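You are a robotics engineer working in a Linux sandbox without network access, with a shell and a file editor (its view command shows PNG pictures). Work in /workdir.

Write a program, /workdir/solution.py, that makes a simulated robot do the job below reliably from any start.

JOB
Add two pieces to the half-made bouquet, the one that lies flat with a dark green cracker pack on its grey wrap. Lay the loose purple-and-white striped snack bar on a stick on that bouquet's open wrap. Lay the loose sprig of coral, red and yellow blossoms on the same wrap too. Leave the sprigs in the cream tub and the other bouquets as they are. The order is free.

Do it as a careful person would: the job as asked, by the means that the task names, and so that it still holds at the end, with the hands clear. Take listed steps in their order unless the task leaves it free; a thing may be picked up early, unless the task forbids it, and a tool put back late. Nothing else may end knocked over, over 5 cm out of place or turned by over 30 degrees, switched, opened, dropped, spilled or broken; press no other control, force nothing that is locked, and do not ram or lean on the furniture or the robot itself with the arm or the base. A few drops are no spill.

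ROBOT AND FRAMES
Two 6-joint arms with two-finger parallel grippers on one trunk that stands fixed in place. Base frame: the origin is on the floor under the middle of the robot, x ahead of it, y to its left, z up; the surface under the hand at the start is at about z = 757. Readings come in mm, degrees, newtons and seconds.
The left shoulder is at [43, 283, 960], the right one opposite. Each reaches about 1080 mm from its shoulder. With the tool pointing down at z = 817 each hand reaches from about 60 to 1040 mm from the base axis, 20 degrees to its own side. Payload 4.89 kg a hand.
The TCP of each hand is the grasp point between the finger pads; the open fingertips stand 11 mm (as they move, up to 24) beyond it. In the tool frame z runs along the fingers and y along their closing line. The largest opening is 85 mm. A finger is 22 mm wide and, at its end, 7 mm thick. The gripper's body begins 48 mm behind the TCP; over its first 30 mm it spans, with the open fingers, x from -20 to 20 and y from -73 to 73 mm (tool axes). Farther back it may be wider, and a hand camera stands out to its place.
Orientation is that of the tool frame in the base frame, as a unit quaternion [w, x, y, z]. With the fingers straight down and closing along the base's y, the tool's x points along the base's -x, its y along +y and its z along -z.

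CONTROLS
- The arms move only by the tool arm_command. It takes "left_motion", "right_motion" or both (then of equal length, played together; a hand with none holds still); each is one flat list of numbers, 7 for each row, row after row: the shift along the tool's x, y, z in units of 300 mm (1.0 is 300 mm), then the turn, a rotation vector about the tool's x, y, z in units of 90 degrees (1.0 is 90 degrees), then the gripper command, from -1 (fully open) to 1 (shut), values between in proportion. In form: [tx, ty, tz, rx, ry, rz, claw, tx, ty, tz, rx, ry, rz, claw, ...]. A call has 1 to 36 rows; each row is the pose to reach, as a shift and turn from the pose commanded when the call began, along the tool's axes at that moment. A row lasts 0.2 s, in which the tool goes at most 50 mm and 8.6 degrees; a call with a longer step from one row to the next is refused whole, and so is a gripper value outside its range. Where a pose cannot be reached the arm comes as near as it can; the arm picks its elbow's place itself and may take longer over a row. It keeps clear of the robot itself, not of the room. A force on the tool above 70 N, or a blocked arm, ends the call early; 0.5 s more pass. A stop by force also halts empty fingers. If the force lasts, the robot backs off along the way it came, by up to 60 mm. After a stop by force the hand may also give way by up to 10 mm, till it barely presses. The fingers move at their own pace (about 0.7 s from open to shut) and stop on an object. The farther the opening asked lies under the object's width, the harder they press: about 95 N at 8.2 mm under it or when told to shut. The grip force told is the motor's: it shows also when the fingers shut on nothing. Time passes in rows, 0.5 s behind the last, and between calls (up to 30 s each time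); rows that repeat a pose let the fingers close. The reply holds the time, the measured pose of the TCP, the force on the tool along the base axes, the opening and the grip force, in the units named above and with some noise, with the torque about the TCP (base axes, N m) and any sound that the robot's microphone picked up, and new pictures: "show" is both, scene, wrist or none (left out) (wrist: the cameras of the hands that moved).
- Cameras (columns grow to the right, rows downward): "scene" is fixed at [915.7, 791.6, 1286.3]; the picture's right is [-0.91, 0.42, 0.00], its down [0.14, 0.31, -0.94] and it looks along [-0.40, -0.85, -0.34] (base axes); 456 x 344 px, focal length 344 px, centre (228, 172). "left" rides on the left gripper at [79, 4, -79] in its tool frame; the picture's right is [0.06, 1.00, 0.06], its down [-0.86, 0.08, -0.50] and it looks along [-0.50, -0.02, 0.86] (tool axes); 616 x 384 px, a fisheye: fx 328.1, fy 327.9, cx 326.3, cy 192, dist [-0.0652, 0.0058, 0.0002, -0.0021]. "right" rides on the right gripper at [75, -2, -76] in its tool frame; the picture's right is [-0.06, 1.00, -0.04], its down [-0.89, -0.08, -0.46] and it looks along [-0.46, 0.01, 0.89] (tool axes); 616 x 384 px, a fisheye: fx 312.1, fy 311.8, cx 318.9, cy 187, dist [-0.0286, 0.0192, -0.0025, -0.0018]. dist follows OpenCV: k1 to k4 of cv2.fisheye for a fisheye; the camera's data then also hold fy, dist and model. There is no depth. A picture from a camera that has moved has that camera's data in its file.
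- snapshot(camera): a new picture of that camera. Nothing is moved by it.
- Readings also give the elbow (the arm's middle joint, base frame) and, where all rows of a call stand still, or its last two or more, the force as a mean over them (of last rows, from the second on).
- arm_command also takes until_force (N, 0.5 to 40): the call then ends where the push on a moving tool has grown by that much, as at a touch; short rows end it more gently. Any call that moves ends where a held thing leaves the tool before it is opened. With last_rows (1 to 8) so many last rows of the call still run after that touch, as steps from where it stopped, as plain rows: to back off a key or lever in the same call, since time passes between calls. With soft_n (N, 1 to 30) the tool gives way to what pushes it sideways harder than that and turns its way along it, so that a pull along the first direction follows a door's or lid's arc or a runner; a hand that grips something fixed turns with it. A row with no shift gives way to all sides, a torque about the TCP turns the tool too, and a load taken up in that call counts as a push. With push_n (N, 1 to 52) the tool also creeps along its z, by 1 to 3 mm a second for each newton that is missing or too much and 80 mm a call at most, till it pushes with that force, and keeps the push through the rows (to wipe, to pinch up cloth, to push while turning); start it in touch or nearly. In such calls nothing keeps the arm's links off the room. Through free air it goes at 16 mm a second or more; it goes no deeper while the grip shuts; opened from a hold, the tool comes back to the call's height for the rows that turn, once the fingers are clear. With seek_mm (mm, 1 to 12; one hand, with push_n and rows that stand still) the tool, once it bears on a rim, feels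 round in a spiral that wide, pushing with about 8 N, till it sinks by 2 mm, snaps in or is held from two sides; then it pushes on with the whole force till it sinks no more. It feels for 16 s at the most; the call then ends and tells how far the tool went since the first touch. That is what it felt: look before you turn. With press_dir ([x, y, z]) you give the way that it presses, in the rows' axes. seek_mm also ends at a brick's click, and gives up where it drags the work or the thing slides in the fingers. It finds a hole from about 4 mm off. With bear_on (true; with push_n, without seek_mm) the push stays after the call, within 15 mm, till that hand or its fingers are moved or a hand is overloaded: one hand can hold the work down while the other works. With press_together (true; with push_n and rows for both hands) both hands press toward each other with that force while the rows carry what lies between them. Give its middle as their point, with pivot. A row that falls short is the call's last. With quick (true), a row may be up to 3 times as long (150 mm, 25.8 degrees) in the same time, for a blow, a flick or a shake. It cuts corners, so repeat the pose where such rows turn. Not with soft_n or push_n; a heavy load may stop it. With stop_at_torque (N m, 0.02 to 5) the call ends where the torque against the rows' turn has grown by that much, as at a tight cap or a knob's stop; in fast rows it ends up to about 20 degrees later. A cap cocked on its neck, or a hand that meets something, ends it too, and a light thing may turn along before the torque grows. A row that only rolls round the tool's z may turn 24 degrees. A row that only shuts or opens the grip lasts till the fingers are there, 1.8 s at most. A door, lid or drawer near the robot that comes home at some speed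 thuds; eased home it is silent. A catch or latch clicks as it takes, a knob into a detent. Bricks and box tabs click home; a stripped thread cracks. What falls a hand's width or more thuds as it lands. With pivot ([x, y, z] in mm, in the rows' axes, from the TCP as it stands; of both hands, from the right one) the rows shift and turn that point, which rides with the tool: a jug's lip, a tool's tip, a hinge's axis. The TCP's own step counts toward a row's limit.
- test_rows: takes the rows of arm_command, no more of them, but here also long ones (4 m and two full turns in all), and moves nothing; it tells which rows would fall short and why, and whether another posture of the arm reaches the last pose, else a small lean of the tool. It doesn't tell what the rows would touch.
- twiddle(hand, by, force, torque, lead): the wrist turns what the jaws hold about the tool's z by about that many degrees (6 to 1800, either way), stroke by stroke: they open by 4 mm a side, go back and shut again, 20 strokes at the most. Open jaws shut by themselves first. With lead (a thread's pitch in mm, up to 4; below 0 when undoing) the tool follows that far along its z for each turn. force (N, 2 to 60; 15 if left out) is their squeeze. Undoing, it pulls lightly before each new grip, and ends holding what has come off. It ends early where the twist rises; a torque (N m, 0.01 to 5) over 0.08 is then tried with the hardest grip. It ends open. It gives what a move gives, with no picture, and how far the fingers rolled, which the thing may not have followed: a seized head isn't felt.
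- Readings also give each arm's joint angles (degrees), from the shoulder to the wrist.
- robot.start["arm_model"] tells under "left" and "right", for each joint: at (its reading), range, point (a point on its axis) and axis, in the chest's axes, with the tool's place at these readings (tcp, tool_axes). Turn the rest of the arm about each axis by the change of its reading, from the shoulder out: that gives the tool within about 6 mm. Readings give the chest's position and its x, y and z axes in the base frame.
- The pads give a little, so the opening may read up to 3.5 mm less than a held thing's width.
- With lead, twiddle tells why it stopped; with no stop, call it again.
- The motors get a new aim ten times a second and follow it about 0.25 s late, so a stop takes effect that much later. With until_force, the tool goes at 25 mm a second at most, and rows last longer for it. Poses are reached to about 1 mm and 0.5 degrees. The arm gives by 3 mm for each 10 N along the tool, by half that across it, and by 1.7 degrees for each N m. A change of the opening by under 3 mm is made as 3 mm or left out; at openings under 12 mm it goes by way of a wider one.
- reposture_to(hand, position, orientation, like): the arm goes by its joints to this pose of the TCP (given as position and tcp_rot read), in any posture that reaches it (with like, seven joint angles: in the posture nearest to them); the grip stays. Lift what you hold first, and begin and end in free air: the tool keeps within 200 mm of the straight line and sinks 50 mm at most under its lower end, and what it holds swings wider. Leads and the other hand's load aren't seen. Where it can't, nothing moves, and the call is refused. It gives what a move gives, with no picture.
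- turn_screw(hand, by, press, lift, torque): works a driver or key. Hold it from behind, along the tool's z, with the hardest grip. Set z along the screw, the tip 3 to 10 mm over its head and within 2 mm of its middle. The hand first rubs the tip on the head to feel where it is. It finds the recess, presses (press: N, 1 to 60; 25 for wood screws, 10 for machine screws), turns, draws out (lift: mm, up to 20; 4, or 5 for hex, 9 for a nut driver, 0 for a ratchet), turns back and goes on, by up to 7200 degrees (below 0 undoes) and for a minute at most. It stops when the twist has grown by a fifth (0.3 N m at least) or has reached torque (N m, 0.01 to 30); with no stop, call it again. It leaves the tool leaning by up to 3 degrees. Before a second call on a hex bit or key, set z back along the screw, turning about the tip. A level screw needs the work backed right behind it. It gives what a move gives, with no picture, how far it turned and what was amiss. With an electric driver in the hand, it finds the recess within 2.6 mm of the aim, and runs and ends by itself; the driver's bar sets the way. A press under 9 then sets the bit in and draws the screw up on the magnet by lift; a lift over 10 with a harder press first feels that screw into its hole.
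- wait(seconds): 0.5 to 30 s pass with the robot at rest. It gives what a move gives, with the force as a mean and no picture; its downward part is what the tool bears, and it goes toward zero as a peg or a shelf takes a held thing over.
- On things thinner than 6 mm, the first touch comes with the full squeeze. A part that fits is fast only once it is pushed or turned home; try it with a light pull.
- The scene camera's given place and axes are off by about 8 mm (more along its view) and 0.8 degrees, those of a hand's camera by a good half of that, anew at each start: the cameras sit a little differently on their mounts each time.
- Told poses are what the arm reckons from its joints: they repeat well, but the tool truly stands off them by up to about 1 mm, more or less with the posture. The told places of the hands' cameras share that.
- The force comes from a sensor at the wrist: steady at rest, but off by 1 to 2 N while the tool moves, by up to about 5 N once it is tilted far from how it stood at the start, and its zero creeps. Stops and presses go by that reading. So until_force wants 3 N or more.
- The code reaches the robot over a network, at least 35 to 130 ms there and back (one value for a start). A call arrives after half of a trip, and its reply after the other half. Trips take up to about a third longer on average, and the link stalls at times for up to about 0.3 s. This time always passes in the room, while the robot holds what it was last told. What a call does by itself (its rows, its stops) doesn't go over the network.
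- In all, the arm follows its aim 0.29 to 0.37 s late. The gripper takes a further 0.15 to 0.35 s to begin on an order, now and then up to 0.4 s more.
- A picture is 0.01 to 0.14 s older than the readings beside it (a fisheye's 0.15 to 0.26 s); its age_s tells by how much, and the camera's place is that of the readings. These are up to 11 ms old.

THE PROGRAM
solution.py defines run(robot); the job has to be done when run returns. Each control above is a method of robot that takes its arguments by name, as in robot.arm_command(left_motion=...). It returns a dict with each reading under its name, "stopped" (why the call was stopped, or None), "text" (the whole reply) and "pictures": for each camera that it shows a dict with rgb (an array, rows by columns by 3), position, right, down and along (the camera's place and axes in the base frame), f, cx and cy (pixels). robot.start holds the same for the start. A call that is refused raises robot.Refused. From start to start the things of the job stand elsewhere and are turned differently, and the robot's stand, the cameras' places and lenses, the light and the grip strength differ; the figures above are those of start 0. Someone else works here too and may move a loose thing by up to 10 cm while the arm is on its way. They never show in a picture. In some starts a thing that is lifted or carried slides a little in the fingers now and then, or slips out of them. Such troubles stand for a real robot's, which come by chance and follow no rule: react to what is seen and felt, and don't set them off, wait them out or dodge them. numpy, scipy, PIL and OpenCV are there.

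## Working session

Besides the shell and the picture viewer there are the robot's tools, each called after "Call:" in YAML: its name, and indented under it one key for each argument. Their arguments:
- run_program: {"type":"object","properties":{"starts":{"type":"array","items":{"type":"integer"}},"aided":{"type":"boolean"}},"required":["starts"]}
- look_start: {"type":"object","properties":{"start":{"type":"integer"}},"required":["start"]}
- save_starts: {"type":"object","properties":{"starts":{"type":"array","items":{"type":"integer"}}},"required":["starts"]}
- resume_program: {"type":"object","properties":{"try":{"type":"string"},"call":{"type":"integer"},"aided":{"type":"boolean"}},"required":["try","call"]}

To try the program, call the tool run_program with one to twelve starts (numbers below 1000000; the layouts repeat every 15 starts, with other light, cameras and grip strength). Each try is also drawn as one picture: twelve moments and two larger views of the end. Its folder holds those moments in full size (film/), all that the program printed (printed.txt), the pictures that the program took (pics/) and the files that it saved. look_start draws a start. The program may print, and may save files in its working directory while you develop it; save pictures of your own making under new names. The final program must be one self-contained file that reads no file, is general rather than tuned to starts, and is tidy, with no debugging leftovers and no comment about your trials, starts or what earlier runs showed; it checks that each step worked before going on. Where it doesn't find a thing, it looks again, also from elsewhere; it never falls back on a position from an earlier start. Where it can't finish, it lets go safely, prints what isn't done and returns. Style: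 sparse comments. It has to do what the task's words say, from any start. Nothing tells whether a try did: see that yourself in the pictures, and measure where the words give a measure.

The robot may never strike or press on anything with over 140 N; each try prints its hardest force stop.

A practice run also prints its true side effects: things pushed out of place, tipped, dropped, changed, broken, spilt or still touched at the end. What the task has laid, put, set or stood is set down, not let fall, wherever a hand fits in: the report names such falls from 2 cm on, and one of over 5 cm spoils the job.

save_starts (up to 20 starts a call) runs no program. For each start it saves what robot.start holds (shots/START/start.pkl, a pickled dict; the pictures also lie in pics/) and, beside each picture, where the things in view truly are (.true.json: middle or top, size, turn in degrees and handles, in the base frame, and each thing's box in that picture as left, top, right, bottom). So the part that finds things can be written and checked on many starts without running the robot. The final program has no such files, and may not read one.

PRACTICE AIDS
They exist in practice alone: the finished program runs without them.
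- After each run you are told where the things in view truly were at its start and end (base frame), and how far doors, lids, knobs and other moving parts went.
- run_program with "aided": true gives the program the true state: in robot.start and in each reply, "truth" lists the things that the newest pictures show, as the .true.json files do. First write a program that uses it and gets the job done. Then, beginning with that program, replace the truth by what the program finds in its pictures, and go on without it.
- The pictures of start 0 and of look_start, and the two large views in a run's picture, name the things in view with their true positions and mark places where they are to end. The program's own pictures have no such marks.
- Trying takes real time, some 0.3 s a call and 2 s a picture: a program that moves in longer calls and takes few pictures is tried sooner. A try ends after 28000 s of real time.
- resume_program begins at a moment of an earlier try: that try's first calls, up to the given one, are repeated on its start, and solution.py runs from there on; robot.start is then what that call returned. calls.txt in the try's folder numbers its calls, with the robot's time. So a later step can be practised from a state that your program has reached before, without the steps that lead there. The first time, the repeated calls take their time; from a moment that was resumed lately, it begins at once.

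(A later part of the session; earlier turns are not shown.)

Call:
run_program:
  starts: [8,2000,2001,2002,2003,2004,2005,2006,2007,2008,2009]
  aided: true

```text
start 8: the program ran to its end; ended at 235 s after 156 calls; force stops 0; side effects: none; picture: runs/031_start8/film.png
truly, at the start (base frame, mm): coconut bar on a stick middle [369.0, 329.0, 671.0], turned -59.0 degrees; half-made bouquet middle [901.0, -117.0, 684.0], turned -34.0 degrees; coral blossom sprig middle [325.0, 153.0, 677.0], turned 60.0 degrees; sealed wafer carton middle [840.0, 355.0, 729.0], turned -114.0 degrees; pink play banknote middle [739.0, -192.0, 665.0], its own corners [[662.0, -190.0, 664.0], [685.0, -246.0, 664.0], [816.0, -193.0, 664.0], [793.0, -137.0, 664.0]], 100% lying open; lobed leaf sprig middle [773.0, -31.0, 721.0], turned -19.0 degrees; torn carton flap middle [759.0, 272.0, 665.0], turned -96.0 degrees; card trimming middle [597.0, -235.0, 666.0], turned 25.0 degrees; card trimming middle [603.0, -257.0, 666.0], turned -57.0 degrees; green film offcut middle [606.0, -263.0, 664.0], its own corners [[593.0, -243.0, 665.0], [594.0, -284.0, 664.0], [619.0, -284.0, 664.0], [618.0, -242.0, 664.0]], 100% lying open; card trimming middle [579.0, -244.0, 666.0], turned 61.0 degrees; card trimming middle [590.0, -269.0, 666.0], turned -26.0 degrees; card trimming middle [593.0, -286.0, 667.0], turned 10.0 degrees; beige film offcut middle [566.0, -266.0, 664.0], its own corners [[559.0, -253.0, 664.0], [560.0, -280.0, 664.0], [573.0, -280.0, 664.0], [572.0, -252.0, 664.0]], 100% lying open; card trimming middle [600.0, -317.0, 667.0], turned -7.0 degrees; piece of cardboard middle [788.0, 194.0, 665.0], turned -96.0 degrees
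truly, at the end (base frame, mm): coconut bar on a stick middle [935.0, -82.0, 683.0], turned 118.0 degrees; half-made bouquet middle [900.0, -116.0, 684.0], turned -34.0 degrees; coral blossom sprig middle [905.0, -162.0, 690.0], turned -166.0 degrees; lobed leaf sprig middle [773.0, -31.0, 721.0], turned -19.0 degrees; jasmine sprig middle [804.0, -12.0, 719.0], turned 12.0 degrees; lilac blossom sprig middle [804.0, 33.0, 712.0], turned -66.0 degrees; cream flower tub middle [767.0, 18.0, 706.0], turned -77.0 degrees; white blossom sprig middle [763.0, 47.0, 699.0], turned 47.0 degrees; long foliage bunch middle [772.0, -8.0, 683.0], turned -77.0 degrees; coconut bar bouquet middle [1066.0, -126.0, 815.0], turned -92.0 degrees; short skewer middle [812.0, -102.0, 665.0], turned -149.0 degrees; jasmine wafer bouquet middle [993.0, -271.0, 799.0], turned -117.0 degrees; short foliage bunch middle [792.0, 53.0, 679.0], turned -77.0 degrees; short skewer middle [836.0, -120.0, 665.0], turned -170.0 degrees; pink play banknote middle [739.0, -192.0, 665.0], its own corners [[662.0, -190.0, 664.0], [685.0, -246.0, 664.0], [816.0, -193.0, 664.0], [793.0, -137.0, 664.0]], 100% lying open; cream wafer bouquet middle [1064.0, -303.0, 806.0], turned -93.0 degrees
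truly, parts that move: orange carrying handle turns from 0 (shut) to 95 (open) degrees: -0 at the start, -0 to -0 on the way, -0 at the end; craft case lid turns from 0 (shut) to 112 (open) degrees: -0 at the start, -0 to -0 on the way, -0 at the end; orange clasp turns from 0 (shut) to 80 (open) degrees: -0 at the start, -0 to -0 on the way, -0 at the end
bar(411 353 a31 s1.00) rig(322 151 a-108 s0.92) z664.9 S0.88 bq(899 -118 a13 s0.70) tall2
aimN[t21 [ 800  -59 1019   39   29] ] <left z665.3> bar(411 354 a31 s1.03) aim(h211 l30 rev) touch7.0 touch-1.2 bar(411 355 a30 s0.98) grip 35mm 26N downT-1 bar(447 29 a31 s1.01) <right z664.9> => [-460  281]
bar(448 30 a31 s1.02) aim(h211 l30 rev) touch7.5 touch-0.8 bar(449 30 a30 s0.99) grip 35mm 28N bq(898 -117 a12 s0.75) bring 35mm 27N downF41 downT19 bar(890 -105 a-154 s0.82) bq(898 -118 a14 s0.72) => [-5 16]
rig(322 153 a-107 s0.93) aim(h252 l30 nat) touch-0.7 rig(322 154 a-107 s0.91) grip 23mm 48N bq(898 -117 a12 s0.71) bring 21mm 34N downF27 downF14 bar(890 -104 a-153 s0.78) rig(903 -159 a27 s0.86) bq(898 -117 a14 s0.68) => [ -6 -47]

start 2000: the program ran to its end; ended at 238 s after 180 calls; force stops 0; side effects: none; picture: runs/031_start2000/film.png
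truly, at the start (base frame, mm): coconut bar on a stick middle [392.0, 332.0, 699.0], turned 122.0 degrees; half-made bouquet middle [893.0, 64.0, 713.0], turned -21.0 degrees; coral blossom sprig middle [296.0, 118.0, 705.0], turned -131.0 degrees; orange carrying handle middle [517.0, -243.0, 759.0], turned to -0.0 degrees (shut 0.0, open 95.0); craft case lid middle [507.0, -242.0, 749.0], turned to -0.0 degrees (shut 0.0, open 112.0); card trimming middle [602.0, -133.0, 694.0], turned 74.0 degrees; card trimming middle [618.0, -120.0, 694.0], turned 38.0 degrees; beige film offcut middle [594.0, -158.0, 692.0], its own corners [[584.0, -146.0, 692.0], [592.0, -173.0, 692.0], [604.0, -170.0, 692.0], [597.0, -143.0, 692.0]], 100% lying open; card trimming middle [629.0, -141.0, 694.0], turned -44.0 degrees; green film offcut middle [632.0, -148.0, 693.0], its own corners [[613.0, -132.0, 694.0], [626.0, -171.0, 692.0], [650.0, -164.0, 695.0], [637.0, -124.0, 692.0]], 100% lying open; card trimming middle [624.0, -168.0, 695.0], turned -1.0 degrees; pink film offcut middle [601.0, -187.0, 692.0], its own corners [[594.0, -181.0, 692.0], [598.0, -196.0, 692.0], [608.0, -194.0, 692.0], [604.0, -178.0, 692.0]], 100% lying open; orange clasp middle [454.0, -235.0, 733.0], turned to -0.0 degrees (shut 0.0, open 80.0); card trimming middle [614.0, -189.0, 694.0], turned -16.0 degrees; craft case middle [505.0, -242.0, 717.0], turned -98.0 degrees; card trimming middle [619.0, -212.0, 694.0], turned -8.0 degrees
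truly, at the end (base frame, mm): coconut bar on a stick middle [871.0, 60.0, 718.0], turned -55.0 degrees; half-made bouquet middle [893.0, 64.0, 713.0], turned -21.0 degrees; coral blossom sprig middle [926.0, 49.0, 717.0], turned -171.0 degrees; jasmine wafer bouquet middle [1018.0, -68.0, 829.0], turned -104.0 degrees; lobed leaf sprig middle [747.0, 121.0, 750.0], turned -6.0 degrees; pink play banknote middle [749.0, -46.0, 693.0], its own corners [[672.0, -61.0, 692.0], [707.0, -112.0, 692.0], [825.0, -30.0, 692.0], [790.0, 21.0, 692.0]], 100% lying open; cream wafer bouquet middle [1096.0, -83.0, 836.0], turned -81.0 degrees; coconut bar bouquet middle [1059.0, 93.0, 846.0], turned -79.0 degrees; greeting topper on a stick middle [832.0, -134.0, 694.0], turned -17.0 degrees; tall cracker bouquet middle [1070.0, -218.0, 833.0], turned -97.0 degrees; clear tape roll middle [896.0, -105.0, 697.0], turned -93.0 degrees; jasmine sprig middle [773.0, 147.0, 749.0], turned 25.0 degrees; short skewer middle [830.0, 46.0, 693.0], turned -157.0 degrees; short skewer middle [801.0, 60.0, 693.0], turned -136.0 degrees; spare owl topper middle [920.0, -38.0, 693.0], turned 19.0 degrees; orange ribbon spool middle [845.0, -225.0, 699.0], turned -112.0 degrees
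truly, parts that move: orange carrying handle turns from 0 (shut) to 95 (open) degrees: -0 at the start, -0 to -0 on the way, -0 at the end; craft case lid turns from 0 (shut) to 112 (open) degrees: -0 at the start, -0 to -0 on the way, -0 at the end; orange clasp turns from 0 (shut) to 80 (open) degrees: -0 at the start, -0 to -0 on the way, -0 at the end
bar(348 305 a-148 s1.03) rig(294 120 a61 s0.93) z693.3 S0.90 bq(891 64 a26 s0.83) tall2
aimN[t19 [ 800  -60 1019   39   30] ] <left z692.4> bar(348 306 a-148 s1.04) aim(h211 l30 nat) touch7.1 touch-0.1 bar(349 307 a-148 s0.78) grip 36mm 30N downT-1 bar(377 -39 a-148 s1.03) <right z693.3> => [-562  149]
bar(379 -39 a-148 s1.03) aim(h211 l30 nat) touch-0.8 touch-0.6 barN grip[t130 [379 -39 692 212  29] ] 60mm 0N => -
bar(292 -24 a-157 s1.04) bar(292 -23 a-156 s1.02) aim(h203 l30 nat) touch6.3 touch-0.7 bar(294 -25 a-157 s0.78) grip 36mm 30N bq(891 63 a25 s0.82) bring 36mm 29N downF40 downF18 bar(909 91 a37 s0.72) bq(891 63 a27 s0.75) => [32 18]
rig(294 119 a61 s0.94) aim(h61 l30 nat) touch-0.5 rig(294 118 a61 s0.92) grip 25mm 32N bq(890 63 a25 s0.59) bring 25mm 32N downF27 downT21 barN bar(909 92 a31 s0.51) rig(925 47 a22 s0.79) bq(892 62 a27 s0.68) => [ 25 -32]

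start 2001: the program ran to its end; ended at 181 s after 122 calls; force stops 0; side effects: none; picture: runs/031_start2001/film.png
truly, at the start (base frame, mm): coconut bar on a stick middle [441.0, 191.0, 774.0], turned 43.0 degrees; half-made bouquet middle [1007.0, -56.0, 789.0], turned -31.0 degrees; coral blossom sprig middle [508.0, 1.0, 780.0], turned 180.0 degrees; orange carrying handle middle [539.0, -311.0, 838.0], turned to -0.0 degrees (shut 0.0, open 95.0); craft case lid middle [528.0, -309.0, 826.0], turned to -0.0 degrees (shut 0.0, open 112.0); orange clasp middle [473.0, -299.0, 810.0], turned to -0.0 degrees (shut 0.0, open 80.0); craft case middle [527.0, -309.0, 792.0], turned -100.0 degrees; beige film offcut middle [632.0, -244.0, 766.0], its own corners [[623.0, -229.0, 766.0], [626.0, -261.0, 766.0], [640.0, -259.0, 766.0], [638.0, -228.0, 766.0]], 100% lying open; card trimming middle [645.0, -218.0, 768.0], turned 64.0 degrees; pink film offcut middle [634.0, -278.0, 766.0], its own corners [[628.0, -270.0, 766.0], [629.0, -288.0, 766.0], [641.0, -287.0, 766.0], [639.0, -269.0, 766.0]], 100% lying open; card trimming middle [648.0, -283.0, 768.0], turned -26.0 degrees; card trimming middle [666.0, -207.0, 768.0], turned 28.0 degrees; card trimming middle [664.0, -260.0, 769.0], turned -17.0 degrees; card trimming middle [674.0, -233.0, 768.0], turned -54.0 degrees; green film offcut middle [676.0, -239.0, 766.0], its own corners [[658.0, -218.0, 768.0], [665.0, -263.0, 766.0], [694.0, -261.0, 766.0], [686.0, -214.0, 766.0]], 100% lying open; cream film offcut middle [654.0, -316.0, 768.0], its own corners [[653.0, -298.0, 768.0], [663.0, -332.0, 770.0], [654.0, -334.0, 768.0], [645.0, -301.0, 769.0]], 100% lying open
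truly, at the end (base frame, mm): coconut bar on a stick middle [978.0, -43.0, 794.0], turned -65.0 degrees; half-made bouquet middle [1009.0, -52.0, 789.0], turned -34.0 degrees; coral blossom sprig middle [1026.0, -81.0, 794.0], turned 15.0 degrees; lobed leaf sprig middle [847.0, 39.0, 822.0], turned 2.0 degrees; jasmine sprig middle [891.0, 60.0, 829.0], turned 15.0 degrees; cream flower tub middle [846.0, 92.0, 814.0], turned -74.0 degrees; pink play banknote middle [826.0, -150.0, 766.0], its own corners [[738.0, -152.0, 766.0], [767.0, -215.0, 766.0], [914.0, -147.0, 766.0], [884.0, -84.0, 766.0]], 100% lying open; long foliage bunch middle [854.0, 62.0, 788.0], turned -74.0 degrees; short skewer middle [904.0, -43.0, 767.0], turned -146.0 degrees; white blossom sprig middle [841.0, 125.0, 806.0], turned 50.0 degrees; lilac blossom sprig middle [888.0, 112.0, 821.0], turned -64.0 degrees; short skewer middle [933.0, -61.0, 767.0], turned -167.0 degrees; card trimming middle [666.0, -207.0, 768.0], turned 28.0 degrees; short foliage bunch middle [873.0, 134.0, 783.0], turned -74.0 degrees; card trimming middle [674.0, -233.0, 768.0], turned -54.0 degrees; card trimming middle [645.0, -218.0, 768.0], turned 64.0 degrees
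truly, parts that move: orange carrying handle turns from 0 (shut) to 95 (open) degrees: -0 at the start, -0 to -0 on the way, -0 at the end; craft case lid turns from 0 (shut) to 112 (open) degrees: -0 at the start, -0 to -0 on the way, -0 at the end; orange clasp turns from 0 (shut) to 80 (open) degrees: -0 at the start, -0 to -0 on the way, -0 at the end
bar(402 233 a132 s1.05) rig(508 0 a11 s0.88) z765.8 S1.02 bq(1008 -54 a16 s0.77) tall2
bar(402 233 a132 s0.97) aim(h132 l36 nat) touch12.3 touch0.9 barN grip[t56 [403 233 765 132  35] ] 60mm 0N => -
bar(448 188 a133 s0.92) bar(447 189 a132 s0.90) aim(h132 l36 nat) touch9.0 touch0.7 bar(446 188 a133 s0.62) grip 40mm 30N bq(1007 -52 a14 s0.78) bring 40mm 30N downF40 downF20 bar(1034 -25 a29 s0.66) bq(1007 -54 a17 s0.69) => [33 19]
rig(507 1 a11 s0.88) aim(h191 l30 rev) touch0.7 rig(507 1 a11 s0.83) grip 28mm 30N bq(1005 -54 a14 s0.74) bring 28mm 30N downF41 downF17 bar(1033 -20 a22 s0.64) rig(1027 -84 a-152 s0.85) bq(1006 -51 a14 s0.63) => [ 12 -36]

start 2002: the program ran to its end; ended at 426 s after 314 calls; force stops 0; side effects: none; picture: runs/031_start2002/film.png
truly, at the start (base frame, mm): coconut bar on a stick middle [356.0, 330.0, 758.0], turned 155.0 degrees; half-made bouquet middle [996.0, 8.0, 773.0], turned -24.0 degrees; coral blossom sprig middle [382.0, 54.0, 765.0], turned 37.0 degrees; orange carrying handle middle [540.0, -288.0, 821.0], turned to -0.0 degrees (shut 0.0, open 95.0); craft case lid middle [534.0, -297.0, 810.0], turned to -0.0 degrees (shut 0.0, open 112.0); craft case middle [533.0, -298.0, 777.0], turned -35.0 degrees; orange clasp middle [502.0, -342.0, 794.0], turned to -0.0 degrees (shut 0.0, open 80.0); beige film offcut middle [658.0, -222.0, 751.0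], its own corners [[648.0, -209.0, 751.0], [654.0, -239.0, 751.0], [668.0, -236.0, 751.0], [661.0, -206.0, 751.0]], 100% lying open; card trimming middle [667.0, -196.0, 752.0], turned 71.0 degrees; pink film offcut middle [664.0, -255.0, 751.0], its own corners [[657.0, -248.0, 751.0], [661.0, -265.0, 751.0], [671.0, -262.0, 751.0], [668.0, -245.0, 751.0]], 100% lying open; card trimming middle [686.0, -182.0, 753.0], turned 36.0 degrees; card trimming middle [697.0, -206.0, 753.0], turned -47.0 degrees; card trimming middle [690.0, -236.0, 753.0], turned 0.0 degrees; green film offcut middle [699.0, -213.0, 751.0], its own corners [[679.0, -195.0, 752.0], [692.0, -238.0, 751.0], [719.0, -231.0, 753.0], [705.0, -187.0, 751.0]], 100% lying open; cream film offcut middle [666.0, -295.0, 751.0], its own corners [[656.0, -281.0, 751.0], [667.0, -312.0, 751.0], [676.0, -309.0, 751.0], [664.0, -278.0, 751.0]], 100% lying open; card trimming middle [683.0, -283.0, 753.0], turned -11.0 degrees
truly, at the end (base frame, mm): coconut bar on a stick middle [1038.0, 41.0, 774.0], turned 117.0 degrees; half-made bouquet middle [996.0, 8.0, 773.0], turned -24.0 degrees; coral blossom sprig middle [679.0, -97.0, 760.0], turned -100.0 degrees; lobed leaf sprig middle [834.0, 84.0, 800.0], turned 24.0 degrees; pink play banknote middle [832.0, -106.0, 751.0], its own corners [[748.0, -120.0, 751.0], [784.0, -177.0, 751.0], [917.0, -93.0, 751.0], [881.0, -35.0, 751.0]], 100% lying open; jasmine sprig middle [868.0, 104.0, 812.0], turned 24.0 degrees; short skewer middle [895.0, 7.0, 752.0], turned -138.0 degrees; cream flower tub middle [821.0, 129.0, 797.0], turned -66.0 degrees; long foliage bunch middle [832.0, 102.0, 772.0], turned -67.0 degrees; short skewer middle [927.0, -9.0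, 752.0], turned -160.0 degrees; card trimming middle [686.0, -182.0, 753.0], turned 36.0 degrees; lilac blossom sprig middle [859.0, 154.0, 804.0], turned -56.0 degrees; white blossom sprig middle [812.0, 161.0, 790.0], turned 57.0 degrees; card trimming middle [697.0, -206.0, 753.0], turned -47.0 degrees; green film offcut middle [699.0, -213.0, 751.0], its own corners [[679.0, -195.0, 752.0], [692.0, -238.0, 751.0], [719.0, -231.0, 753.0], [705.0, -187.0, 751.0]], 100% lying open; card trimming middle [667.0, -196.0, 752.0], turned 71.0 degrees
truly, parts that move: orange carrying handle turns from 0 (shut) to 95 (open) degrees: -0 at the start, -0 to -0 on the way, -0 at the end; craft case lid turns from 0 (shut) to 112 (open) degrees: -0 at the start, -0 to -0 on the way, -0 at the end; orange clasp turns from 0 (shut) to 80 (open) degrees: -0 at the start, -0 to -0 on the way, -0 at the end
 s1.02) rig(386 51 a-131 s0.91) z750.6 S0.99 bq(996 6 a23 s0.84) tall2
bar(333 278 a-114 s1.02) aim(h77 l30 rev) touch8.8 touch-0.2 bar(333 277 a-112 s0.80) grip 43mm 23N bq(995 8 a23 s0.76) bring 41mm 18N downF40 downF20 bar(990 14 a-153 s0.84) bq(996 6 a24 s0.80) => [-2  9]
rig(386 50 a-130 s0.92) aim(h229 l30 nat) touch-0.0 rig(386 50 a-130 s0.84) grip 27mm 23N bring[t117 [482 -66 789 159  30] : the held thing left the tool] 21mm 0N => -
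rig(436 -32 a178 s0.82) rig(435 -31 a178 s0.80) aim(h178 l30 nat) touch-0.0 rig(434 -30 a176 s0.73) grip 26mm 18N bring[t149 [455 -39 787 163  30]  the held thing left the tool;] 20mm 0N => -
rig(462 -44 a162 s0.81) rig(462 -44 a162 s0.81) aim(h162 l30 nat) touch-0.3 rig(461 -43 a160 s0.74) grip[t174 [454 -42 767 162  30]  the held thing left the tool;] 30mm 0N => [-515  174]
rig(458 -51 a164 s0.80) aim(h164 l30 nat) touch-0.1 rig(457 -50 a163 s0.74) grip 25mm 17N bring[t204 [480 -57 788 149  30]  the held thing left the tool;] 20mm 0N => -
rig(487 -62 a151 s0.81) rig(488 -62 a151 s0.80) aim(h151 l30 nat) touch0.0 rig(487 -61 a150 s0.74) grip[t227 [481 -59 765 151  30]  the held thing left the tool;] 28mm 1N => [-499  146]
rig(486 -67 a153 s0.79) aim(h153 l30 nat) touch-0.1 rig(486 -66 a152 s0.73) grip 26mm 17N bring[t257 [507 -69 789 138  30]  the held thing left the tool;] 19mm 0N => -
rig(508 -79 a137 s0.79) rig(508 -79 a136 s0.80) aim(h136 l30 nat) touch0.1 rig(508 -77 a135 s0.74) grip[t280 [502 -74 766 136  29]  the held thing left the tool;] 28mm 1N => [-486  123]
rig(504 -83 a138 s0.79) aim(h138 l30 nat) touch-0.1 rig(503 -82 a136 s0.72) grip 26mm 16N bring[t308 [535 -85 789 118  29]  the held thing left the tool;] 20mm 0N => -
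rig(536 -93 a120 s0.81) rig(536 -93 a120 s0.81) aim(h120 l30 nat) touch0.1 rig(536 -91 a119 s0.74) grip 28mm 25N bring[t341 [594 -86 788 101  30]  the held thing left the tool;] 20mm 0N => -
rig(590 -95 a104 s0.80) rig(590 -95 a104 s0.80) aim(h104 l30 nat) touch-0.1 rig(590 -94 a103 s0.74) grip[t364 [587 -88 765 104  29]  the held thing left the tool;] 29mm 2N => [-417   74]
rig(584 -97 a105 s0.80) aim(h105 l30 nat) touch-0.3 rig(584 -96 a103 s0.74) grip 25mm 14N bring[t392 [635 -90 789  88  30]  the held thing left the tool;] 20mm 0N => -
rig(632 -100 a92 s0.81) rig(632 -100 a91 s0.80) aim(h91 l30 nat) touch-0.1 rig(632 -99 a91 s0.74) grip 22mm 12N bring[t421 [689 -91 783  73  29]  the held thing left the tool;] 20mm 0N => -
Not done: the blossom sprig was not seen on the bouquet's wrap.

start 2003: the program ran to its end; ended at 310 s after 228 calls; force stops 0; side effects: none; picture: runs/031_start2003/film.png
truly, at the start (base frame, mm): coconut bar on a stick middle [369.0, 329.0, 671.0], turned -59.0 degrees; half-made bouquet middle [901.0, -117.0, 684.0], turned -34.0 degrees; coral blossom sprig middle [325.0, 154.0, 677.0], turned 59.0 degrees; card trimming middle [597.0, -235.0, 666.0], turned 25.0 degrees; card trimming middle [603.0, -257.0, 666.0], turned -57.0 degrees; green film offcut middle [606.0, -263.0, 664.0], its own corners [[593.0, -243.0, 665.0], [594.0, -284.0, 664.0], [619.0, -284.0, 664.0], [618.0, -242.0, 664.0]], 100% lying open; card trimming middle [579.0, -244.0, 666.0], turned 61.0 degrees; sealed wafer carton middle [840.0, 356.0, 729.0], turned -114.0 degrees; card trimming middle [590.0, -269.0, 666.0], turned -26.0 degrees; card trimming middle [593.0, -286.0, 667.0], turned 10.0 degrees; pink play banknote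 middle [739.0, -192.0, 665.0], its own corners [[662.0, -190.0, 664.0], [685.0, -246.0, 664.0], [816.0, -193.0, 664.0], [793.0, -137.0, 664.0]], 100% lying open; beige film offcut middle [566.0, -266.0, 664.0], its own corners [[559.0, -253.0, 664.0], [560.0, -280.0, 664.0], [573.0, -280.0, 664.0], [572.0, -252.0, 664.0]], 100% lying open; orange carrying handle middle [467.0, -310.0, 726.0], turned to -0.0 degrees (shut 0.0, open 95.0); card trimming middle [578.0, -301.0, 666.0], turned -28.0 degrees; card trimming middle [600.0, -317.0, 667.0], turned -7.0 degrees; pink film offcut middle [566.0, -296.0, 664.0], its own corners [[561.0, -288.0, 664.0], [562.0, -304.0, 664.0], [572.0, -303.0, 664.0], [571.0, -288.0, 664.0]], 100% lying open
truly, at the end (base frame, mm): coconut bar on a stick middle [821.0, -92.0, 675.0], turned -51.0 degrees; half-made bouquet middle [898.0, -114.0, 684.0], turned -32.0 degrees; coral blossom sprig middle [908.0, -170.0, 688.0], turned -152.0 degrees; lobed leaf sprig middle [773.0, -31.0, 721.0], turned -19.0 degrees; jasmine sprig middle [804.0, -12.0, 719.0], turned 12.0 degrees; lilac blossom sprig middle [804.0, 33.0, 712.0], turned -66.0 degrees; cream flower tub middle [767.0, 18.0, 706.0], turned -77.0 degrees; white blossom sprig middle [763.0, 47.0, 699.0], turned 47.0 degrees; long foliage bunch middle [772.0, -8.0, 683.0], turned -77.0 degrees; coconut bar bouquet middle [1066.0, -126.0, 815.0], turned -92.0 degrees; jasmine wafer bouquet middle [993.0, -271.0, 799.0], turned -117.0 degrees; short foliage bunch middle [792.0, 53.0, 679.0], turned -77.0 degrees; short skewer middle [837.0, -122.0, 665.0], turned -169.0 degrees; pink play banknote middle [739.0, -192.0, 665.0], its own corners [[662.0, -190.0, 664.0],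 [685.0, -246.0, 664.0], [816.0, -193.0, 664.0], [793.0, -137.0, 664.0]], 100% lying open; fanned money bouquet middle [1142.0, -130.0, 858.0], turned -96.0 degrees; cream wafer bouquet middle [1064.0, -303.0, 806.0], turned -93.0 degrees
truly, parts that move: orange carrying handle turns from 0 (shut) to 95 (open) degrees: -0 at the start, -0 to -0 on the way, -0 at the end; craft case lid turns from 0 (shut) to 112 (open) degrees: -0 at the start, -0 to -0 on the way, -0 at the end; orange clasp turns from 0 (shut) to 80 (open) degrees: -0 at the start, -0 to -0 on the way, -0 at the end
bar(411 354 a31 s1.04) rig(322 153 a-109 s0.92) z665.3 S0.88 bq(899 -117 a13 s0.76) tall2
aimN[t20 [ 799  -60 1021   39   30] ] <left z664.9> bar(412 356 a31 s1.05) aim(h211 l30 rev) touch7.5 touch-0.6 bar(413 357 a30 s0.97) grip 35mm 39N downT-0 bar(448 30 a31 s1.04) <right z665.3> => [-460  284]
bar(447 30 a31 s1.04) aim(h211 l30 rev) touch7.3 touch-0.9 bar(447 30 a30 s0.99) grip 35mm 39N bring[t147 [ 832 -138  733   25   29] : the held thing left the tool] 28mm 0N => -
barN barN barN barN barN barN barN rig(322 153 a-109 s0.94) aim(h250 l30 nat) touch-0.6 rig(322 153 a-109 s0.90) grip 29mm 29N bring[t199 [419  27 704 174  30] : the held thing left the tool] 22mm 0N => -
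rig(367 47 a-158 s0.94) rig(367 48 a-157 s0.94) aim(h202 l30 nat) touch-0.9 rig(366 48 a-157 s0.91) grip 23mm 28N bq(902 -117 a14 s0.82) bring 23mm 29N downF26 downF15 rig(904 -166 a40 s0.90) bq(901 -115 a16 s0.76) => [-12 -56]
barN barN barN barN barN barN barN barN barN barN barN barN barN barN Not done: the snack bar was not seen on the bouquet's wrap.

start 2004: the program ran to its end; ended at 143 s after 99 calls; force stops 0; side effects: none; picture: runs/031_start2004/film.png
truly, at the start (base frame, mm): coconut bar on a stick middle [515.0, 134.0, 778.0], turned -158.0 degrees; half-made bouquet middle [1050.0, 67.0, 793.0], turned -22.0 degrees; coral blossom sprig middle [399.0, -62.0, 784.0], turned 158.0 degrees; orange carrying handle middle [610.0, -214.0, 842.0], turned to -0.0 degrees (shut 0.0, open 95.0); craft case lid middle [600.0, -211.0, 830.0], turned to -0.0 degrees (shut 0.0, open 112.0); orange clasp middle [545.0, -195.0, 814.0], turned to -0.0 degrees (shut 0.0, open 80.0); craft case middle [598.0, -210.0, 796.0], turned -106.0 degrees; torn carton flap middle [772.0, 472.0, 771.0], turned -87.0 degrees; beige film offcut middle [712.0, -178.0, 770.0], its own corners [[701.0, -165.0, 770.0], [709.0, -195.0, 770.0], [722.0, -192.0, 770.0], [715.0, -161.0, 770.0]], 100% lying open; pink film offcut middle [719.0, -211.0, 770.0], its own corners [[711.0, -204.0, 770.0], [716.0, -221.0, 770.0], [727.0, -219.0, 770.0], [723.0, -201.0, 770.0]], 100% lying open; cream film offcut middle [724.0, -251.0, 770.0], its own corners [[715.0, -235.0, 770.0], [723.0, -269.0, 770.0], [732.0, -267.0, 770.0], [724.0, -233.0, 770.0]], 100% lying open; card trimming middle [734.0, -214.0, 772.0], turned -16.0 degrees; card trimming middle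 [721.0, -151.0, 772.0], turned 73.0 degrees; piece of cardboard middle [850.0, 388.0, 771.0], turned -84.0 degrees; card trimming middle [737.0, -264.0, 772.0], turned 85.0 degrees; card trimming middle [739.0, -239.0, 772.0], turned -9.0 degrees
truly, at the end (base frame, mm): coconut bar on a stick middle [1052.0, 104.0, 802.0], turned 125.0 degrees; half-made bouquet middle [1050.0, 68.0, 794.0], turned -22.0 degrees; coral blossom sprig middle [1040.0, 8.0, 799.0], turned -4.0 degrees; card trimming middle [739.0, -136.0, 772.0], turned 37.0 degrees; pink play banknote middle [887.0, -54.0, 770.0], its own corners [[801.0, -71.0, 770.0], [840.0, -128.0, 770.0], [973.0, -37.0, 770.0], [934.0, 20.0, 770.0]], 100% lying open; card trimming middle [751.0, -160.0, 772.0], turned -45.0 degrees; card trimming middle [721.0, -151.0, 772.0], turned 73.0 degrees; green film offcut middle [754.0, -167.0, 770.0], its own corners [[733.0, -150.0, 771.0], [748.0, -193.0, 770.0], [775.0, -185.0, 771.0], [760.0, -140.0, 770.0]], 100% lying open; card trimming middle [739.0, -176.0, 772.0], turned -14.0 degrees; card trimming middle [745.0, -191.0, 773.0], turned 1.0 degrees; lobed leaf sprig middle [876.0, 136.0, 825.0], turned 10.0 degrees; beige film offcut middle [712.0, -178.0, 770.0], its own corners [[701.0, -165.0, 770.0], [709.0, -195.0, 770.0], [722.0, -192.0, 770.0], [715.0, -161.0, 770.0]], 100% lying open; orange carrying handle middle [610.0, -214.0, 842.0], turned to -0.0 degrees (shut 0.0, open 95.0); card trimming middle [734.0, -214.0, 772.0], turned -16.0 degrees; card trimming middle [761.0, -228.0, 774.0], turned 5.0 degrees; pink film offcut middle [719.0, -211.0, 770.0], its own corners [[711.0, -204.0, 770.0], [716.0, -221.0, 770.0], [727.0, -219.0, 770.0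], [723.0, -201.0, 770.0]], 100% lying open
truly, parts that move: orange carrying handle turns from 0 (shut) to 95 (open) degrees: -0 at the start, -0 to -0 on the way, -0 at the end; craft case lid turns from 0 (shut) to 112 (open) degrees: -0 at the start, -0 to -0 on the way, -0 at the end; orange clasp turns from 0 (shut) to 80 (open) degrees: -0 at the start, -0 to -0 on the way, -0 at the end
bar(534 82 a-68 s1.03) rig(399 -65 a-9 s0.88) z770.0 S1.01 bq(1051 68 a25 s0.74) tall2
bar(534 81 a-68 s1.01) aim(h111 l48 rev) touch8.6 touch-0.0 bar(534 82 a-67 s0.92) grip 40mm 23N bq(1050 69 a24 s0.67) bring 40mm 23N downF40 downF21 bar(1009 68 a-139 s0.77) bq(1049 68 a25 s0.57) => [-35  17]
rig(400 -64 a-9 s0.93) aim(h170 l42 rev) touch-0.1 rig(401 -64 a-8 s0.88) grip 27mm 39N bq(1050 68 a23 s0.67) bring 27mm 40N downF40 downF16 bar(1009 69 a-139 s0.81) rig(1041 8 a-170 s0.84) bq(1050 68 a27 s0.63) => [-34 -48]

start 2005: the program ran to its end; ended at 173 s after 116 calls; force stops 0; side effects: none; picture: runs/031_start2005/film.png
truly, at the start (base frame, mm): coconut bar on a stick middle [309.0, 91.0, 765.0], turned 75.0 degrees; half-made bouquet middle [972.0, -142.0, 781.0], turned -31.0 degrees; coral blossom sprig middle [313.0, -90.0, 772.0], turned -170.0 degrees; orange carrying handle middle [506.0, -427.0, 827.0], turned to -0.0 degrees (shut 0.0, open 95.0); card trimming middle [644.0, -320.0, 760.0], turned -53.0 degrees; card trimming middle [630.0, -334.0, 759.0], turned -22.0 degrees; card trimming middle [634.0, -348.0, 760.0], turned -23.0 degrees; green film offcut middle [645.0, -328.0, 758.0], its own corners [[627.0, -307.0, 758.0], [636.0, -352.0, 757.0], [663.0, -348.0, 762.0], [655.0, -302.0, 757.0]], 100% lying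 open; card trimming middle [616.0, -306.0, 759.0], turned 64.0 degrees; card trimming middle [619.0, -370.0, 760.0], turned -25.0 degrees; card trimming middle [636.0, -295.0, 760.0], turned 29.0 degrees; beige film offcut middle [603.0, -332.0, 757.0], its own corners [[594.0, -317.0, 757.0], [597.0, -348.0, 757.0], [611.0, -347.0, 757.0], [608.0, -316.0, 757.0]], 100% lying open; card trimming middle [644.0, -388.0, 761.0], turned -3.0 degrees; pink film offcut middle [605.0, -366.0, 757.0], its own corners [[599.0, -358.0, 757.0], [600.0, -375.0, 757.0], [612.0, -374.0, 757.0], [610.0, -357.0, 757.0]], 100% lying open; card trimming middle [644.0, -390.0, 760.0], turned -77.0 degrees; grey film offcut middle [644.0, -396.0, 758.0], its own corners [[626.0, -369.0, 757.0], [631.0, -426.0, 757.0], [662.0, -423.0, 757.0], [657.0, -366.0, 757.0]], 100% lying open
truly, at the end (base frame, mm): coconut bar on a stick middle [943.0, -136.0, 785.0], turned -62.0 degrees; half-made bouquet middle [974.0, -141.0, 781.0], turned -33.0 degrees; coral blossom sprig middle [1001.0, -183.0, 783.0], turned -9.0 degrees; lobed leaf sprig middle [812.0, -52.0, 814.0], turned -2.0 degrees; jasmine sprig middle [856.0, -29.0, 819.0], turned 16.0 degrees; cream flower tub middle [811.0, 2.0, 805.0], turned -74.0 degrees; lilac blossom sprig middle [853.0, 22.0, 812.0], turned -63.0 degrees; white blossom sprig middle [806.0, 35.0, 797.0], turned 50.0 degrees; long foliage bunch middle [819.0, -27.0, 779.0], turned -74.0 degrees; short foliage bunch middle [837.0, 44.0, 774.0], turned -74.0 degrees; short skewer middle [870.0, -130.0, 759.0], turned -146.0 degrees; short skewer middle [900.0, -150.0, 759.0], turned -166.0 degrees; pink play banknote middle [793.0, -237.0, 758.0], its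 own corners [[706.0, -240.0, 757.0], [736.0, -302.0, 757.0], [880.0, -234.0, 757.0], [851.0, -171.0, 757.0]], 100% lying open; piece of cardboard middle [791.0, 199.0, 759.0], turned -90.0 degrees; coconut bar bouquet middle [1160.0, -141.0, 929.0], turned -89.0 degrees; small blue topper middle [1054.0, 1.0, 758.0], turned 12.0 degrees
truly, parts that move: orange carrying handle turns from 0 (shut) to 95 (open) degrees: -0 at the start, -0 to -0 on the way, -0 at the end; craft case lid turns from 0 (shut) to 112 (open) degrees: -0 at the start, -0 to -0 on the way, -0 at the end; orange clasp turns from 0 (shut) to 80 (open) degrees: -0 at the start, -0 to -0 on the way, -0 at the end
bar(252 106 a164 s1.01) rig(310 -88 a22 s0.92) z757.2 S0.99 bq(971 -143 a17 s0.77) tall2
bar(254 105 a164 s1.03) aim(h164 l30 nat) touch-0.3 touch0.0 barN grip[t57 [254 105 756 164  29] ] 60mm 0N => -
bar(250 44 a-177 s1.04) bar(251 44 a-177 s1.03) aim(h182 l30 nat) touch8.4 touch0.2 bar(252 42 a-178 s0.79) grip 40mm 33N bq(971 -140 a16 s0.80) bring 40mm 33N downF40 downF20 bar(994 -111 a27 s0.77) bq(970 -141 a17 s0.76) => [32 20]
rig(311 -87 a22 s0.91) aim(h202 l30 rev) touch0.3 rig(311 -87 a21 s0.87) grip 29mm 22N bq(971 -141 a16 s0.75) bring 29mm 24N downF40 downF17 bar(995 -109 a25 s0.78) rig(999 -182 a-176 s0.85) bq(969 -139 a15 s0.69) => [ 16 -49]

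start 2006: the program ran to its end; ended at 219 s after 141 calls; force stops 0; side effects: none; picture: runs/031_start2006/film.png
truly, at the start (base frame, mm): coconut bar on a stick middle [423.0, 152.0, 699.0], turned 14.0 degrees; half-made bouquet middle [948.0, -33.0, 713.0], turned -28.0 degrees; coral blossom sprig middle [287.0, 41.0, 705.0], turned 75.0 degrees; orange carrying handle middle [525.0, -301.0, 759.0], turned to -0.0 degrees (shut 0.0, open 95.0); craft case lid middle [518.0, -294.0, 749.0], turned to -0.0 degrees (shut 0.0, open 112.0); sealed wafer carton middle [776.0, 453.0, 761.0], turned -109.0 degrees; orange clasp middle [478.0, -259.0, 733.0], turned to -0.0 degrees (shut 0.0, open 80.0); card trimming middle [632.0, -202.0, 694.0], turned 67.0 degrees; beige film offcut middle [621.0, -226.0, 692.0], its own corners [[612.0, -213.0, 692.0], [617.0, -241.0, 692.0], [630.0, -239.0, 692.0], [625.0, -211.0, 692.0]], 100% lying open; card trimming middle [649.0, -190.0, 695.0], turned 32.0 degrees; card trimming middle [646.0, -226.0, 694.0], turned -20.0 degrees; card trimming middle [658.0, -213.0, 694.0], turned -51.0 degrees; green film offcut middle [661.0, -220.0, 693.0], its own corners [[644.0, -201.0, 694.0], [652.0, -242.0, 692.0], [677.0, -238.0, 693.0], [669.0, -196.0, 692.0]], 100% lying open; pink film offcut middle [625.0, -256.0, 692.0], its own corners [[619.0, -249.0, 692.0], [621.0, -265.0, 692.0], [631.0, -264.0, 692.0], [629.0, -248.0, 692.0]], 100% lying open; card trimming middle [650.0, -240.0, 695.0], turned -4.0 degrees; card trimming middle [638.0, -260.0, 694.0], turned -22.0 degrees
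truly, at the end (base frame, mm): coconut bar on a stick middle [921.0, -27.0, 717.0], turned -62.0 degrees; half-made bouquet middle [948.0, -33.0, 713.0], turned -28.0 degrees; coral blossom sprig middle [957.0, -78.0, 720.0], turned -160.0 degrees; lobed leaf sprig middle [797.0, 42.0, 743.0], turned 2.0 degrees; jasmine sprig middle [836.0, 64.0, 749.0], turned 19.0 degrees; cream flower tub middle [794.0, 90.0, 736.0], turned -70.0 degrees; lilac blossom sprig middle [830.0, 111.0, 742.0], turned -59.0 degrees; long foliage bunch middle [802.0, 64.0, 712.0], turned -71.0 degrees; pink play banknote middle [790.0, -129.0, 693.0], its own corners [[711.0, -136.0, 692.0], [741.0, -191.0, 692.0], [869.0, -121.0, 692.0], [839.0, -66.0, 692.0]], 100% lying open; short skewer middle [854.0, -28.0, 694.0], turned -142.0 degrees; jasmine wafer bouquet middle [1061.0, -181.0, 832.0], turned -110.0 degrees; short skewer middle [883.0, -44.0, 694.0], turned -163.0 degrees; white blossom sprig middle [787.0, 120.0, 729.0], turned 53.0 degrees; coconut bar bouquet middle [1119.0, -22.0, 849.0], turned -85.0 degrees; short foliage bunch middle [815.0, 130.0, 707.0], turned -70.0 degrees; greeting topper on a stick middle [865.0, -227.0, 694.0], turned -23.0 degrees
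truly, parts that move: orange carrying handle turns from 0 (shut) to 95 (open) degrees: -0 at the start, -0 to -0 on the way, -0 at the end; craft case lid turns from 0 (shut) to 112 (open) degrees: -0 at the start, -0 to -0 on the way, -0 at the end; orange clasp turns from 0 (shut) to 80 (open) degrees: -0 at the start, -0 to -0 on the way, -0 at the end
bar(409 200 a104 s1.06) rig(285 40 a-93 s0.89) z692.2 S0.91 bq(947 -33 a20 s0.78) tall2
bar(410 200 a104 s1.04) aim(h104 l30 nat) touch6.2 touch-1.4 bar(411 200 a105 s0.69) grip 36mm 39N bring[t64 [436  88 732 104  29]  the held thing left the tool;] 32mm 0N => -
bar(413 187 a104 s1.06) bar(413 186 a104 s1.04) aim(h104 l30 nat) touch-1.4 touch-1.1 barN grip[t92 [413 186 690 104  29] ] 61mm 0N => -
bar(501 175 a72 s0.99) bar(500 174 a74 s1.04) aim(h74 l30 nat) touch6.4 touch-1.2 bar(498 174 a74 s0.59) grip 36mm 40N bq(946 -33 a19 s0.82) bring 36mm 39N downF41 downF18 bar(967 -9 a32 s0.77) bq(946 -34 a21 s0.76) => [32 17]
rig(284 41 a-91 s0.93) aim(h268 l30 nat) touch-0.3 rig(284 42 a-91 s0.88) grip 24mm 20N bq(945 -33 a19 s0.77) bring 23mm 18N downF28 downF15 bar(966 -5 a25 s0.76) rig(955 -74 a32 s0.85) bq(946 -35 a21 s0.70) => [ -7 -43]

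start 2007: the program ran to its end; ended at 133 s after 97 calls; force stops 0; side effects: none; picture: runs/031_start2007/film.png
truly, at the start (base frame, mm): coconut bar on a stick middle [393.0, 409.0, 686.0], turned 157.0 degrees; half-made bouquet middle [867.0, 55.0, 700.0], turned -24.0 degrees; coral blossom sprig middle [365.0, -51.0, 692.0], turned -50.0 degrees; sealed wafer carton middle [665.0, 512.0, 747.0], turned -83.0 degrees; bamboo skewer middle [690.0, -226.0, 681.0], turned -97.0 degrees; orange ribbon spool middle [801.0, -232.0, 687.0], turned 65.0 degrees; card trimming middle [603.0, -197.0, 683.0], turned 3.0 degrees; card trimming middle [603.0, -199.0, 682.0], turned -70.0 degrees; grey film offcut middle [604.0, -204.0, 680.0], its own corners [[585.0, -182.0, 680.0], [596.0, -231.0, 681.0], [623.0, -226.0, 679.0], [612.0, -176.0, 679.0]], 100% lying open; greeting topper on a stick middle [798.0, -139.0, 681.0], turned -20.0 degrees; green film offcut middle [600.0, -142.0, 681.0], its own corners [[584.0, -123.0, 680.0], [591.0, -163.0, 679.0], [616.0, -160.0, 681.0], [608.0, -121.0, 688.0]], 100% lying open; card trimming middle [597.0, -136.0, 682.0], turned -48.0 degrees; orange carrying handle middle [513.0, -217.0, 741.0], turned to -0.0 degrees (shut 0.0, open 95.0); card trimming middle [590.0, -160.0, 682.0], turned -19.0 degrees; card trimming middle [585.0, -149.0, 681.0], turned -8.0 degrees; card trimming middle [592.0, -228.0, 682.0], turned 62.0 degrees
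truly, at the end (base frame, mm): coconut bar on a stick middle [893.0, 96.0, 699.0], turned 126.0 degrees; half-made bouquet middle [865.0, 57.0, 700.0], turned -24.0 degrees; coral blossom sprig middle [880.0, 10.0, 705.0], turned -149.0 degrees; jasmine wafer bouquet middle [985.0, -82.0, 815.0], turned -107.0 degrees; cream wafer bouquet middle [1062.0, -101.0, 822.0], turned -83.0 degrees; coconut bar bouquet middle [1033.0, 76.0, 832.0], turned -82.0 degrees; tall cracker bouquet middle [1029.0, -233.0, 819.0], turned -99.0 degrees; lobed leaf sprig middle [724.0, 118.0, 736.0], turned -8.0 degrees; clear tape roll middle [871.0, -116.0, 685.0], turned 94.0 degrees; greeting topper on a stick middle [798.0, -139.0, 681.0], turned -20.0 degrees; pink play banknote middle [719.0, -48.0, 680.0], its own corners [[642.0, -60.0, 680.0], [675.0, -111.0, 680.0], [795.0, -35.0, 680.0], [763.0, 16.0, 680.0]], 100% lying open; jasmine sprig middle [752.0, 142.0, 735.0], turned 22.0 degrees; spare owl topper middle [889.0, -48.0, 680.0], turned 16.0 degrees; short skewer middle [802.0, 42.0, 681.0], turned -160.0 degrees; short skewer middle [776.0, 55.0, 681.0], turned -139.0 degrees; orange ribbon spool middle [801.0, -232.0, 687.0], turned 65.0 degrees
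truly, parts that move: orange carrying handle turns from 0 (shut) to 95 (open) degrees: -0 at the start, -0 to -0 on the way, -0 at the end; craft case lid turns from 0 (shut) to 112 (open) degrees: -0 at the start, -0 to -0 on the way, -0 at the end; orange clasp turns from 0 (shut) to 80 (open) degrees: -0 at the start, -0 to -0 on the way, -0 at the end
bar(372 362 a-112 s1.01) rig(361 -55 a141 s0.93) z680.9 S0.90 bq(864 55 a23 s0.82) tall2
bar(373 362 a-111 s1.00) aim(h68 l30 rev) touch6.9 touch-1.2 bar(373 361 a-111 s0.79) grip 36mm 24N bq(865 55 a23 s0.76) bring 36mm 24N downF41 downF18 bar(856 63 a-143 s0.75) bq(865 54 a24 s0.78) => [-4 12]
rig(362 -55 a141 s0.94) aim(h141 l30 nat) touch-0.8 rig(362 -54 a142 s0.89) grip 28mm 28N bq(865 55 a23 s0.77) bring 28mm 27N downF27 downF14 bar(852 68 a-145 s0.74) rig(876 13 a43 s0.87) bq(864 56 a24 s0.71) => [ -7 -49]

start 2008: the program ran to its end; ended at 154 s after 99 calls; force stops 0; side effects: none; picture: runs/031_start2008/film.png
truly, at the start (base frame, mm): coconut bar on a stick middle [424.0, 184.0, 738.0], turned -135.0 degrees; half-made bouquet middle [976.0, -68.0, 753.0], turned -31.0 degrees; coral blossom sprig middle [605.0, 218.0, 744.0], turned -91.0 degrees; card trimming middle [658.0, -237.0, 733.0], turned -54.0 degrees; green film offcut middle [659.0, -245.0, 731.0], its own corners [[642.0, -224.0, 731.0], [649.0, -268.0, 730.0], [676.0, -265.0, 731.0], [670.0, -220.0, 731.0]], 100% lying open; card trimming middle [647.0, -266.0, 733.0], turned -8.0 degrees; card trimming middle [644.0, -250.0, 732.0], turned -23.0 degrees; card trimming middle [657.0, -303.0, 734.0], turned -4.0 degrees; card trimming middle [657.0, -305.0, 733.0], turned -77.0 degrees; card trimming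 middle [650.0, -213.0, 733.0], turned 28.0 degrees; grey film offcut middle [657.0, -310.0, 731.0], its own corners [[640.0, -285.0, 730.0], [645.0, -339.0, 732.0], [674.0, -337.0, 730.0], [670.0, -282.0, 730.0]], 100% lying open; card trimming middle [633.0, -286.0, 733.0], turned -25.0 degrees; cream film offcut middle [624.0, -295.0, 734.0], its own corners [[626.0, -284.0, 736.0], [615.0, -296.0, 739.0], [614.0, -298.0, 730.0], [620.0, -288.0, 731.0]], 86% lying open; card trimming middle [630.0, -224.0, 732.0], turned 64.0 degrees; bamboo skewer middle [729.0, -342.0, 732.0], turned -81.0 degrees; card trimming middle [634.0, -311.0, 733.0], turned -18.0 degrees
truly, at the end (base frame, mm): coconut bar on a stick middle [947.0, -59.0, 758.0], turned -64.0 degrees; half-made bouquet middle [977.0, -66.0, 753.0], turned -33.0 degrees; coral blossom sprig middle [983.0, -115.0, 761.0], turned -159.0 degrees; lobed leaf sprig middle [831.0, 20.0, 792.0], turned -16.0 degrees; jasmine sprig middle [863.0, 43.0, 790.0], turned 15.0 degrees; cream flower tub middle [821.0, 73.0, 776.0], turned -74.0 degrees; long foliage bunch middle [829.0, 45.0, 751.0], turned -74.0 degrees; lilac blossom sprig middle [861.0, 92.0, 783.0], turned -63.0 degrees; white blossom sprig middle [816.0, 105.0, 769.0], turned 50.0 degrees; short skewer middle [878.0, -55.0, 732.0], turned -146.0 degrees; pink play banknote middle [802.0, -158.0, 731.0], its own corners [[718.0, -160.0, 730.0], [747.0, -221.0, 730.0], [887.0, -155.0, 730.0], [858.0, -95.0, 730.0]], 100% lying open; short skewer middle [905.0, -72.0, 732.0], turned -168.0 degrees; short foliage bunch middle [847.0, 113.0, 746.0], turned -74.0 degrees; card trimming middle [650.0, -213.0, 733.0], turned 28.0 degrees; jasmine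 wafer bouquet middle [1085.0, -231.0, 878.0], turned -114.0 degrees; card trimming middle [658.0, -237.0, 733.0], turned -54.0 degrees
truly, parts that move: orange carrying handle turns from 0 (shut) to 95 (open) degrees: -0 at the start, -0 to -0 on the way, -0 at the end; craft case lid turns from 0 (shut) to 112 (open) degrees: -0 at the start, -0 to -0 on the way, -0 at the end; orange clasp turns from 0 (shut) to 80 (open) degrees: -0 at the start, -0 to -0 on the way, -0 at the end
bar(463 143 a-44 s1.03) rig(604 217 a100 s0.90) z731.5 S0.97 bq(976 -68 a16 s0.83) tall2
bar(462 145 a-44 s1.02) aim(h315 l30 nat) touch7.8 touch-0.1 bar(461 146 a-44 s0.62) grip 38mm 22N bq(975 -66 a15 s0.82) bring 38mm 23N downF40 downF19 bar(999 -39 a28 s0.71) bq(974 -67 a17 s0.79) => [33 20]
rig(606 217 a100 s0.91) aim(h100 l30 nat) touch-0.1 rig(605 216 a101 s0.86) grip 29mm 36N bq(975 -66 a15 s0.76) bring 29mm 28N downF27 downF15 bar(998 -37 a23 s0.70) rig(982 -111 a34 s0.82) bq(974 -65 a15 s0.73) => [ -4 -48]

start 2009: the program ran to its end; ended at 148 s after 98 calls; force stops 0; side effects: none; picture: runs/031_start2009/film.png
truly, at the start (base frame, mm): coconut bar on a stick middle [302.0, 240.0, 679.0], turned -96.0 degrees; half-made bouquet middle [847.0, -138.0, 692.0], turned -33.0 degrees; coral blossom sprig middle [317.0, -260.0, 685.0], turned -34.0 degrees; orange carrying handle middle [432.0, -387.0, 734.0], turned to -0.0 degrees (shut 0.0, open 95.0); craft case lid middle [423.0, -385.0, 724.0], turned to -0.0 degrees (shut 0.0, open 112.0); card trimming middle [526.0, -326.0, 674.0], turned -28.0 degrees; pink film offcut middle [513.0, -321.0, 672.0], its own corners [[508.0, -314.0, 672.0], [509.0, -329.0, 672.0], [519.0, -329.0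, 672.0], [518.0, -313.0, 672.0]], 100% lying open; card trimming middle [526.0, -349.0, 674.0], turned -20.0 degrees; card trimming middle [540.0, -308.0, 674.0], turned -10.0 degrees; beige film offcut middle [513.0, -291.0, 672.0], its own corners [[506.0, -278.0, 672.0], [507.0, -306.0, 672.0], [520.0, -305.0, 672.0], [518.0, -277.0, 672.0]], 100% lying open; cream film offcut middle [509.0, -357.0, 672.0], its own corners [[503.0, -342.0, 672.0], [507.0, -372.0, 672.0], [515.0, -371.0, 672.0], [511.0, -341.0, 672.0]], 100% lying open; card trimming middle [537.0, -294.0, 674.0], turned -26.0 degrees; card trimming middle [547.0, -343.0, 675.0], turned -6.0 degrees; card trimming middle [520.0, -370.0, 674.0], turned 74.0 degrees; card trimming middle [547.0, -344.0, 675.0], turned -79.0 degrees; grey film offcut middle [547.0, -349.0, 672.0], its own corners [[531.0, -326.0, 672.0], [535.0, -375.0, 672.0], [562.0, -373.0, 673.0], [558.0, -323.0, 672.0]], 100% lying open
truly, at the end (base frame, mm): coconut bar on a stick middle [881.0, -104.0, 691.0], turned 117.0 degrees; half-made bouquet middle [847.0, -137.0, 692.0], turned -34.0 degrees; coral blossom sprig middle [852.0, -188.0, 696.0], turned -156.0 degrees; jasmine sprig middle [748.0, -33.0, 728.0], turned 12.0 degrees; lobed leaf sprig middle [714.0, -51.0, 723.0], turned -3.0 degrees; coconut bar bouquet middle [1013.0, -145.0, 824.0], turned -91.0 degrees; lilac blossom sprig middle [748.0, 12.0, 720.0], turned -66.0 degrees; cream flower tub middle [711.0, -4.0, 714.0], turned -76.0 degrees; white blossom sprig middle [707.0, 25.0, 707.0], turned 47.0 degrees; long foliage bunch middle [716.0, -30.0, 691.0], turned -76.0 degrees; jasmine wafer bouquet middle [941.0, -292.0, 807.0], turned -116.0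 degrees; short foliage bunch middle [735.0, 32.0, 687.0], turned -76.0 degrees; short skewer middle [757.0, -124.0, 673.0], turned -148.0 degrees; short skewer middle [783.0, -143.0, 673.0], turned -169.0 degrees; fanned money bouquet middle [1089.0, -149.0, 866.0], turned -95.0 degrees; small money bouquet middle [1094.0, 33.0, 821.0], turned -103.0 degrees
truly, parts that move: orange carrying handle turns from 0 (shut) to 95 (open) degrees: -0 at the start, -0 to -0 on the way, -0 at the end; craft case lid turns from 0 (shut) to 112 (open) degrees: -0 at the start, -0 to -0 on the way, -0 at the end; orange clasp turns from 0 (shut) to 80 (open) degrees: -0 at the start, -0 to -0 on the way, -0 at the end
bar(351 234 a-6 s1.05) rig(316 -257 a158 s0.93) z673.2 S0.88 bq(846 -138 a14 s0.78) tall2
bar(351 234 a-6 s1.03) aim(h173 l30 rev) touch7.1 touch-1.3 bar(352 235 a-5 s0.87) grip 35mm 43N bq(847 -138 a12 s0.77) bring 35mm 43N downF40 downF19 bar(838 -128 a-153 s0.69) bq(846 -139 a15 s0.75) => [-5 14]
rig(316 -257 a157 s0.94) aim(h157 l30 nat) touch-0.9 rig(315 -257 a157 s0.84) grip 28mm 27N bq(846 -138 a13 s0.79) bring 27mm 21N downF27 downF14 bar(837 -126 a-154 s0.70) rig(849 -184 a37 s0.89) bq(845 -137 a14 s0.71) => [ -9 -53]
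```

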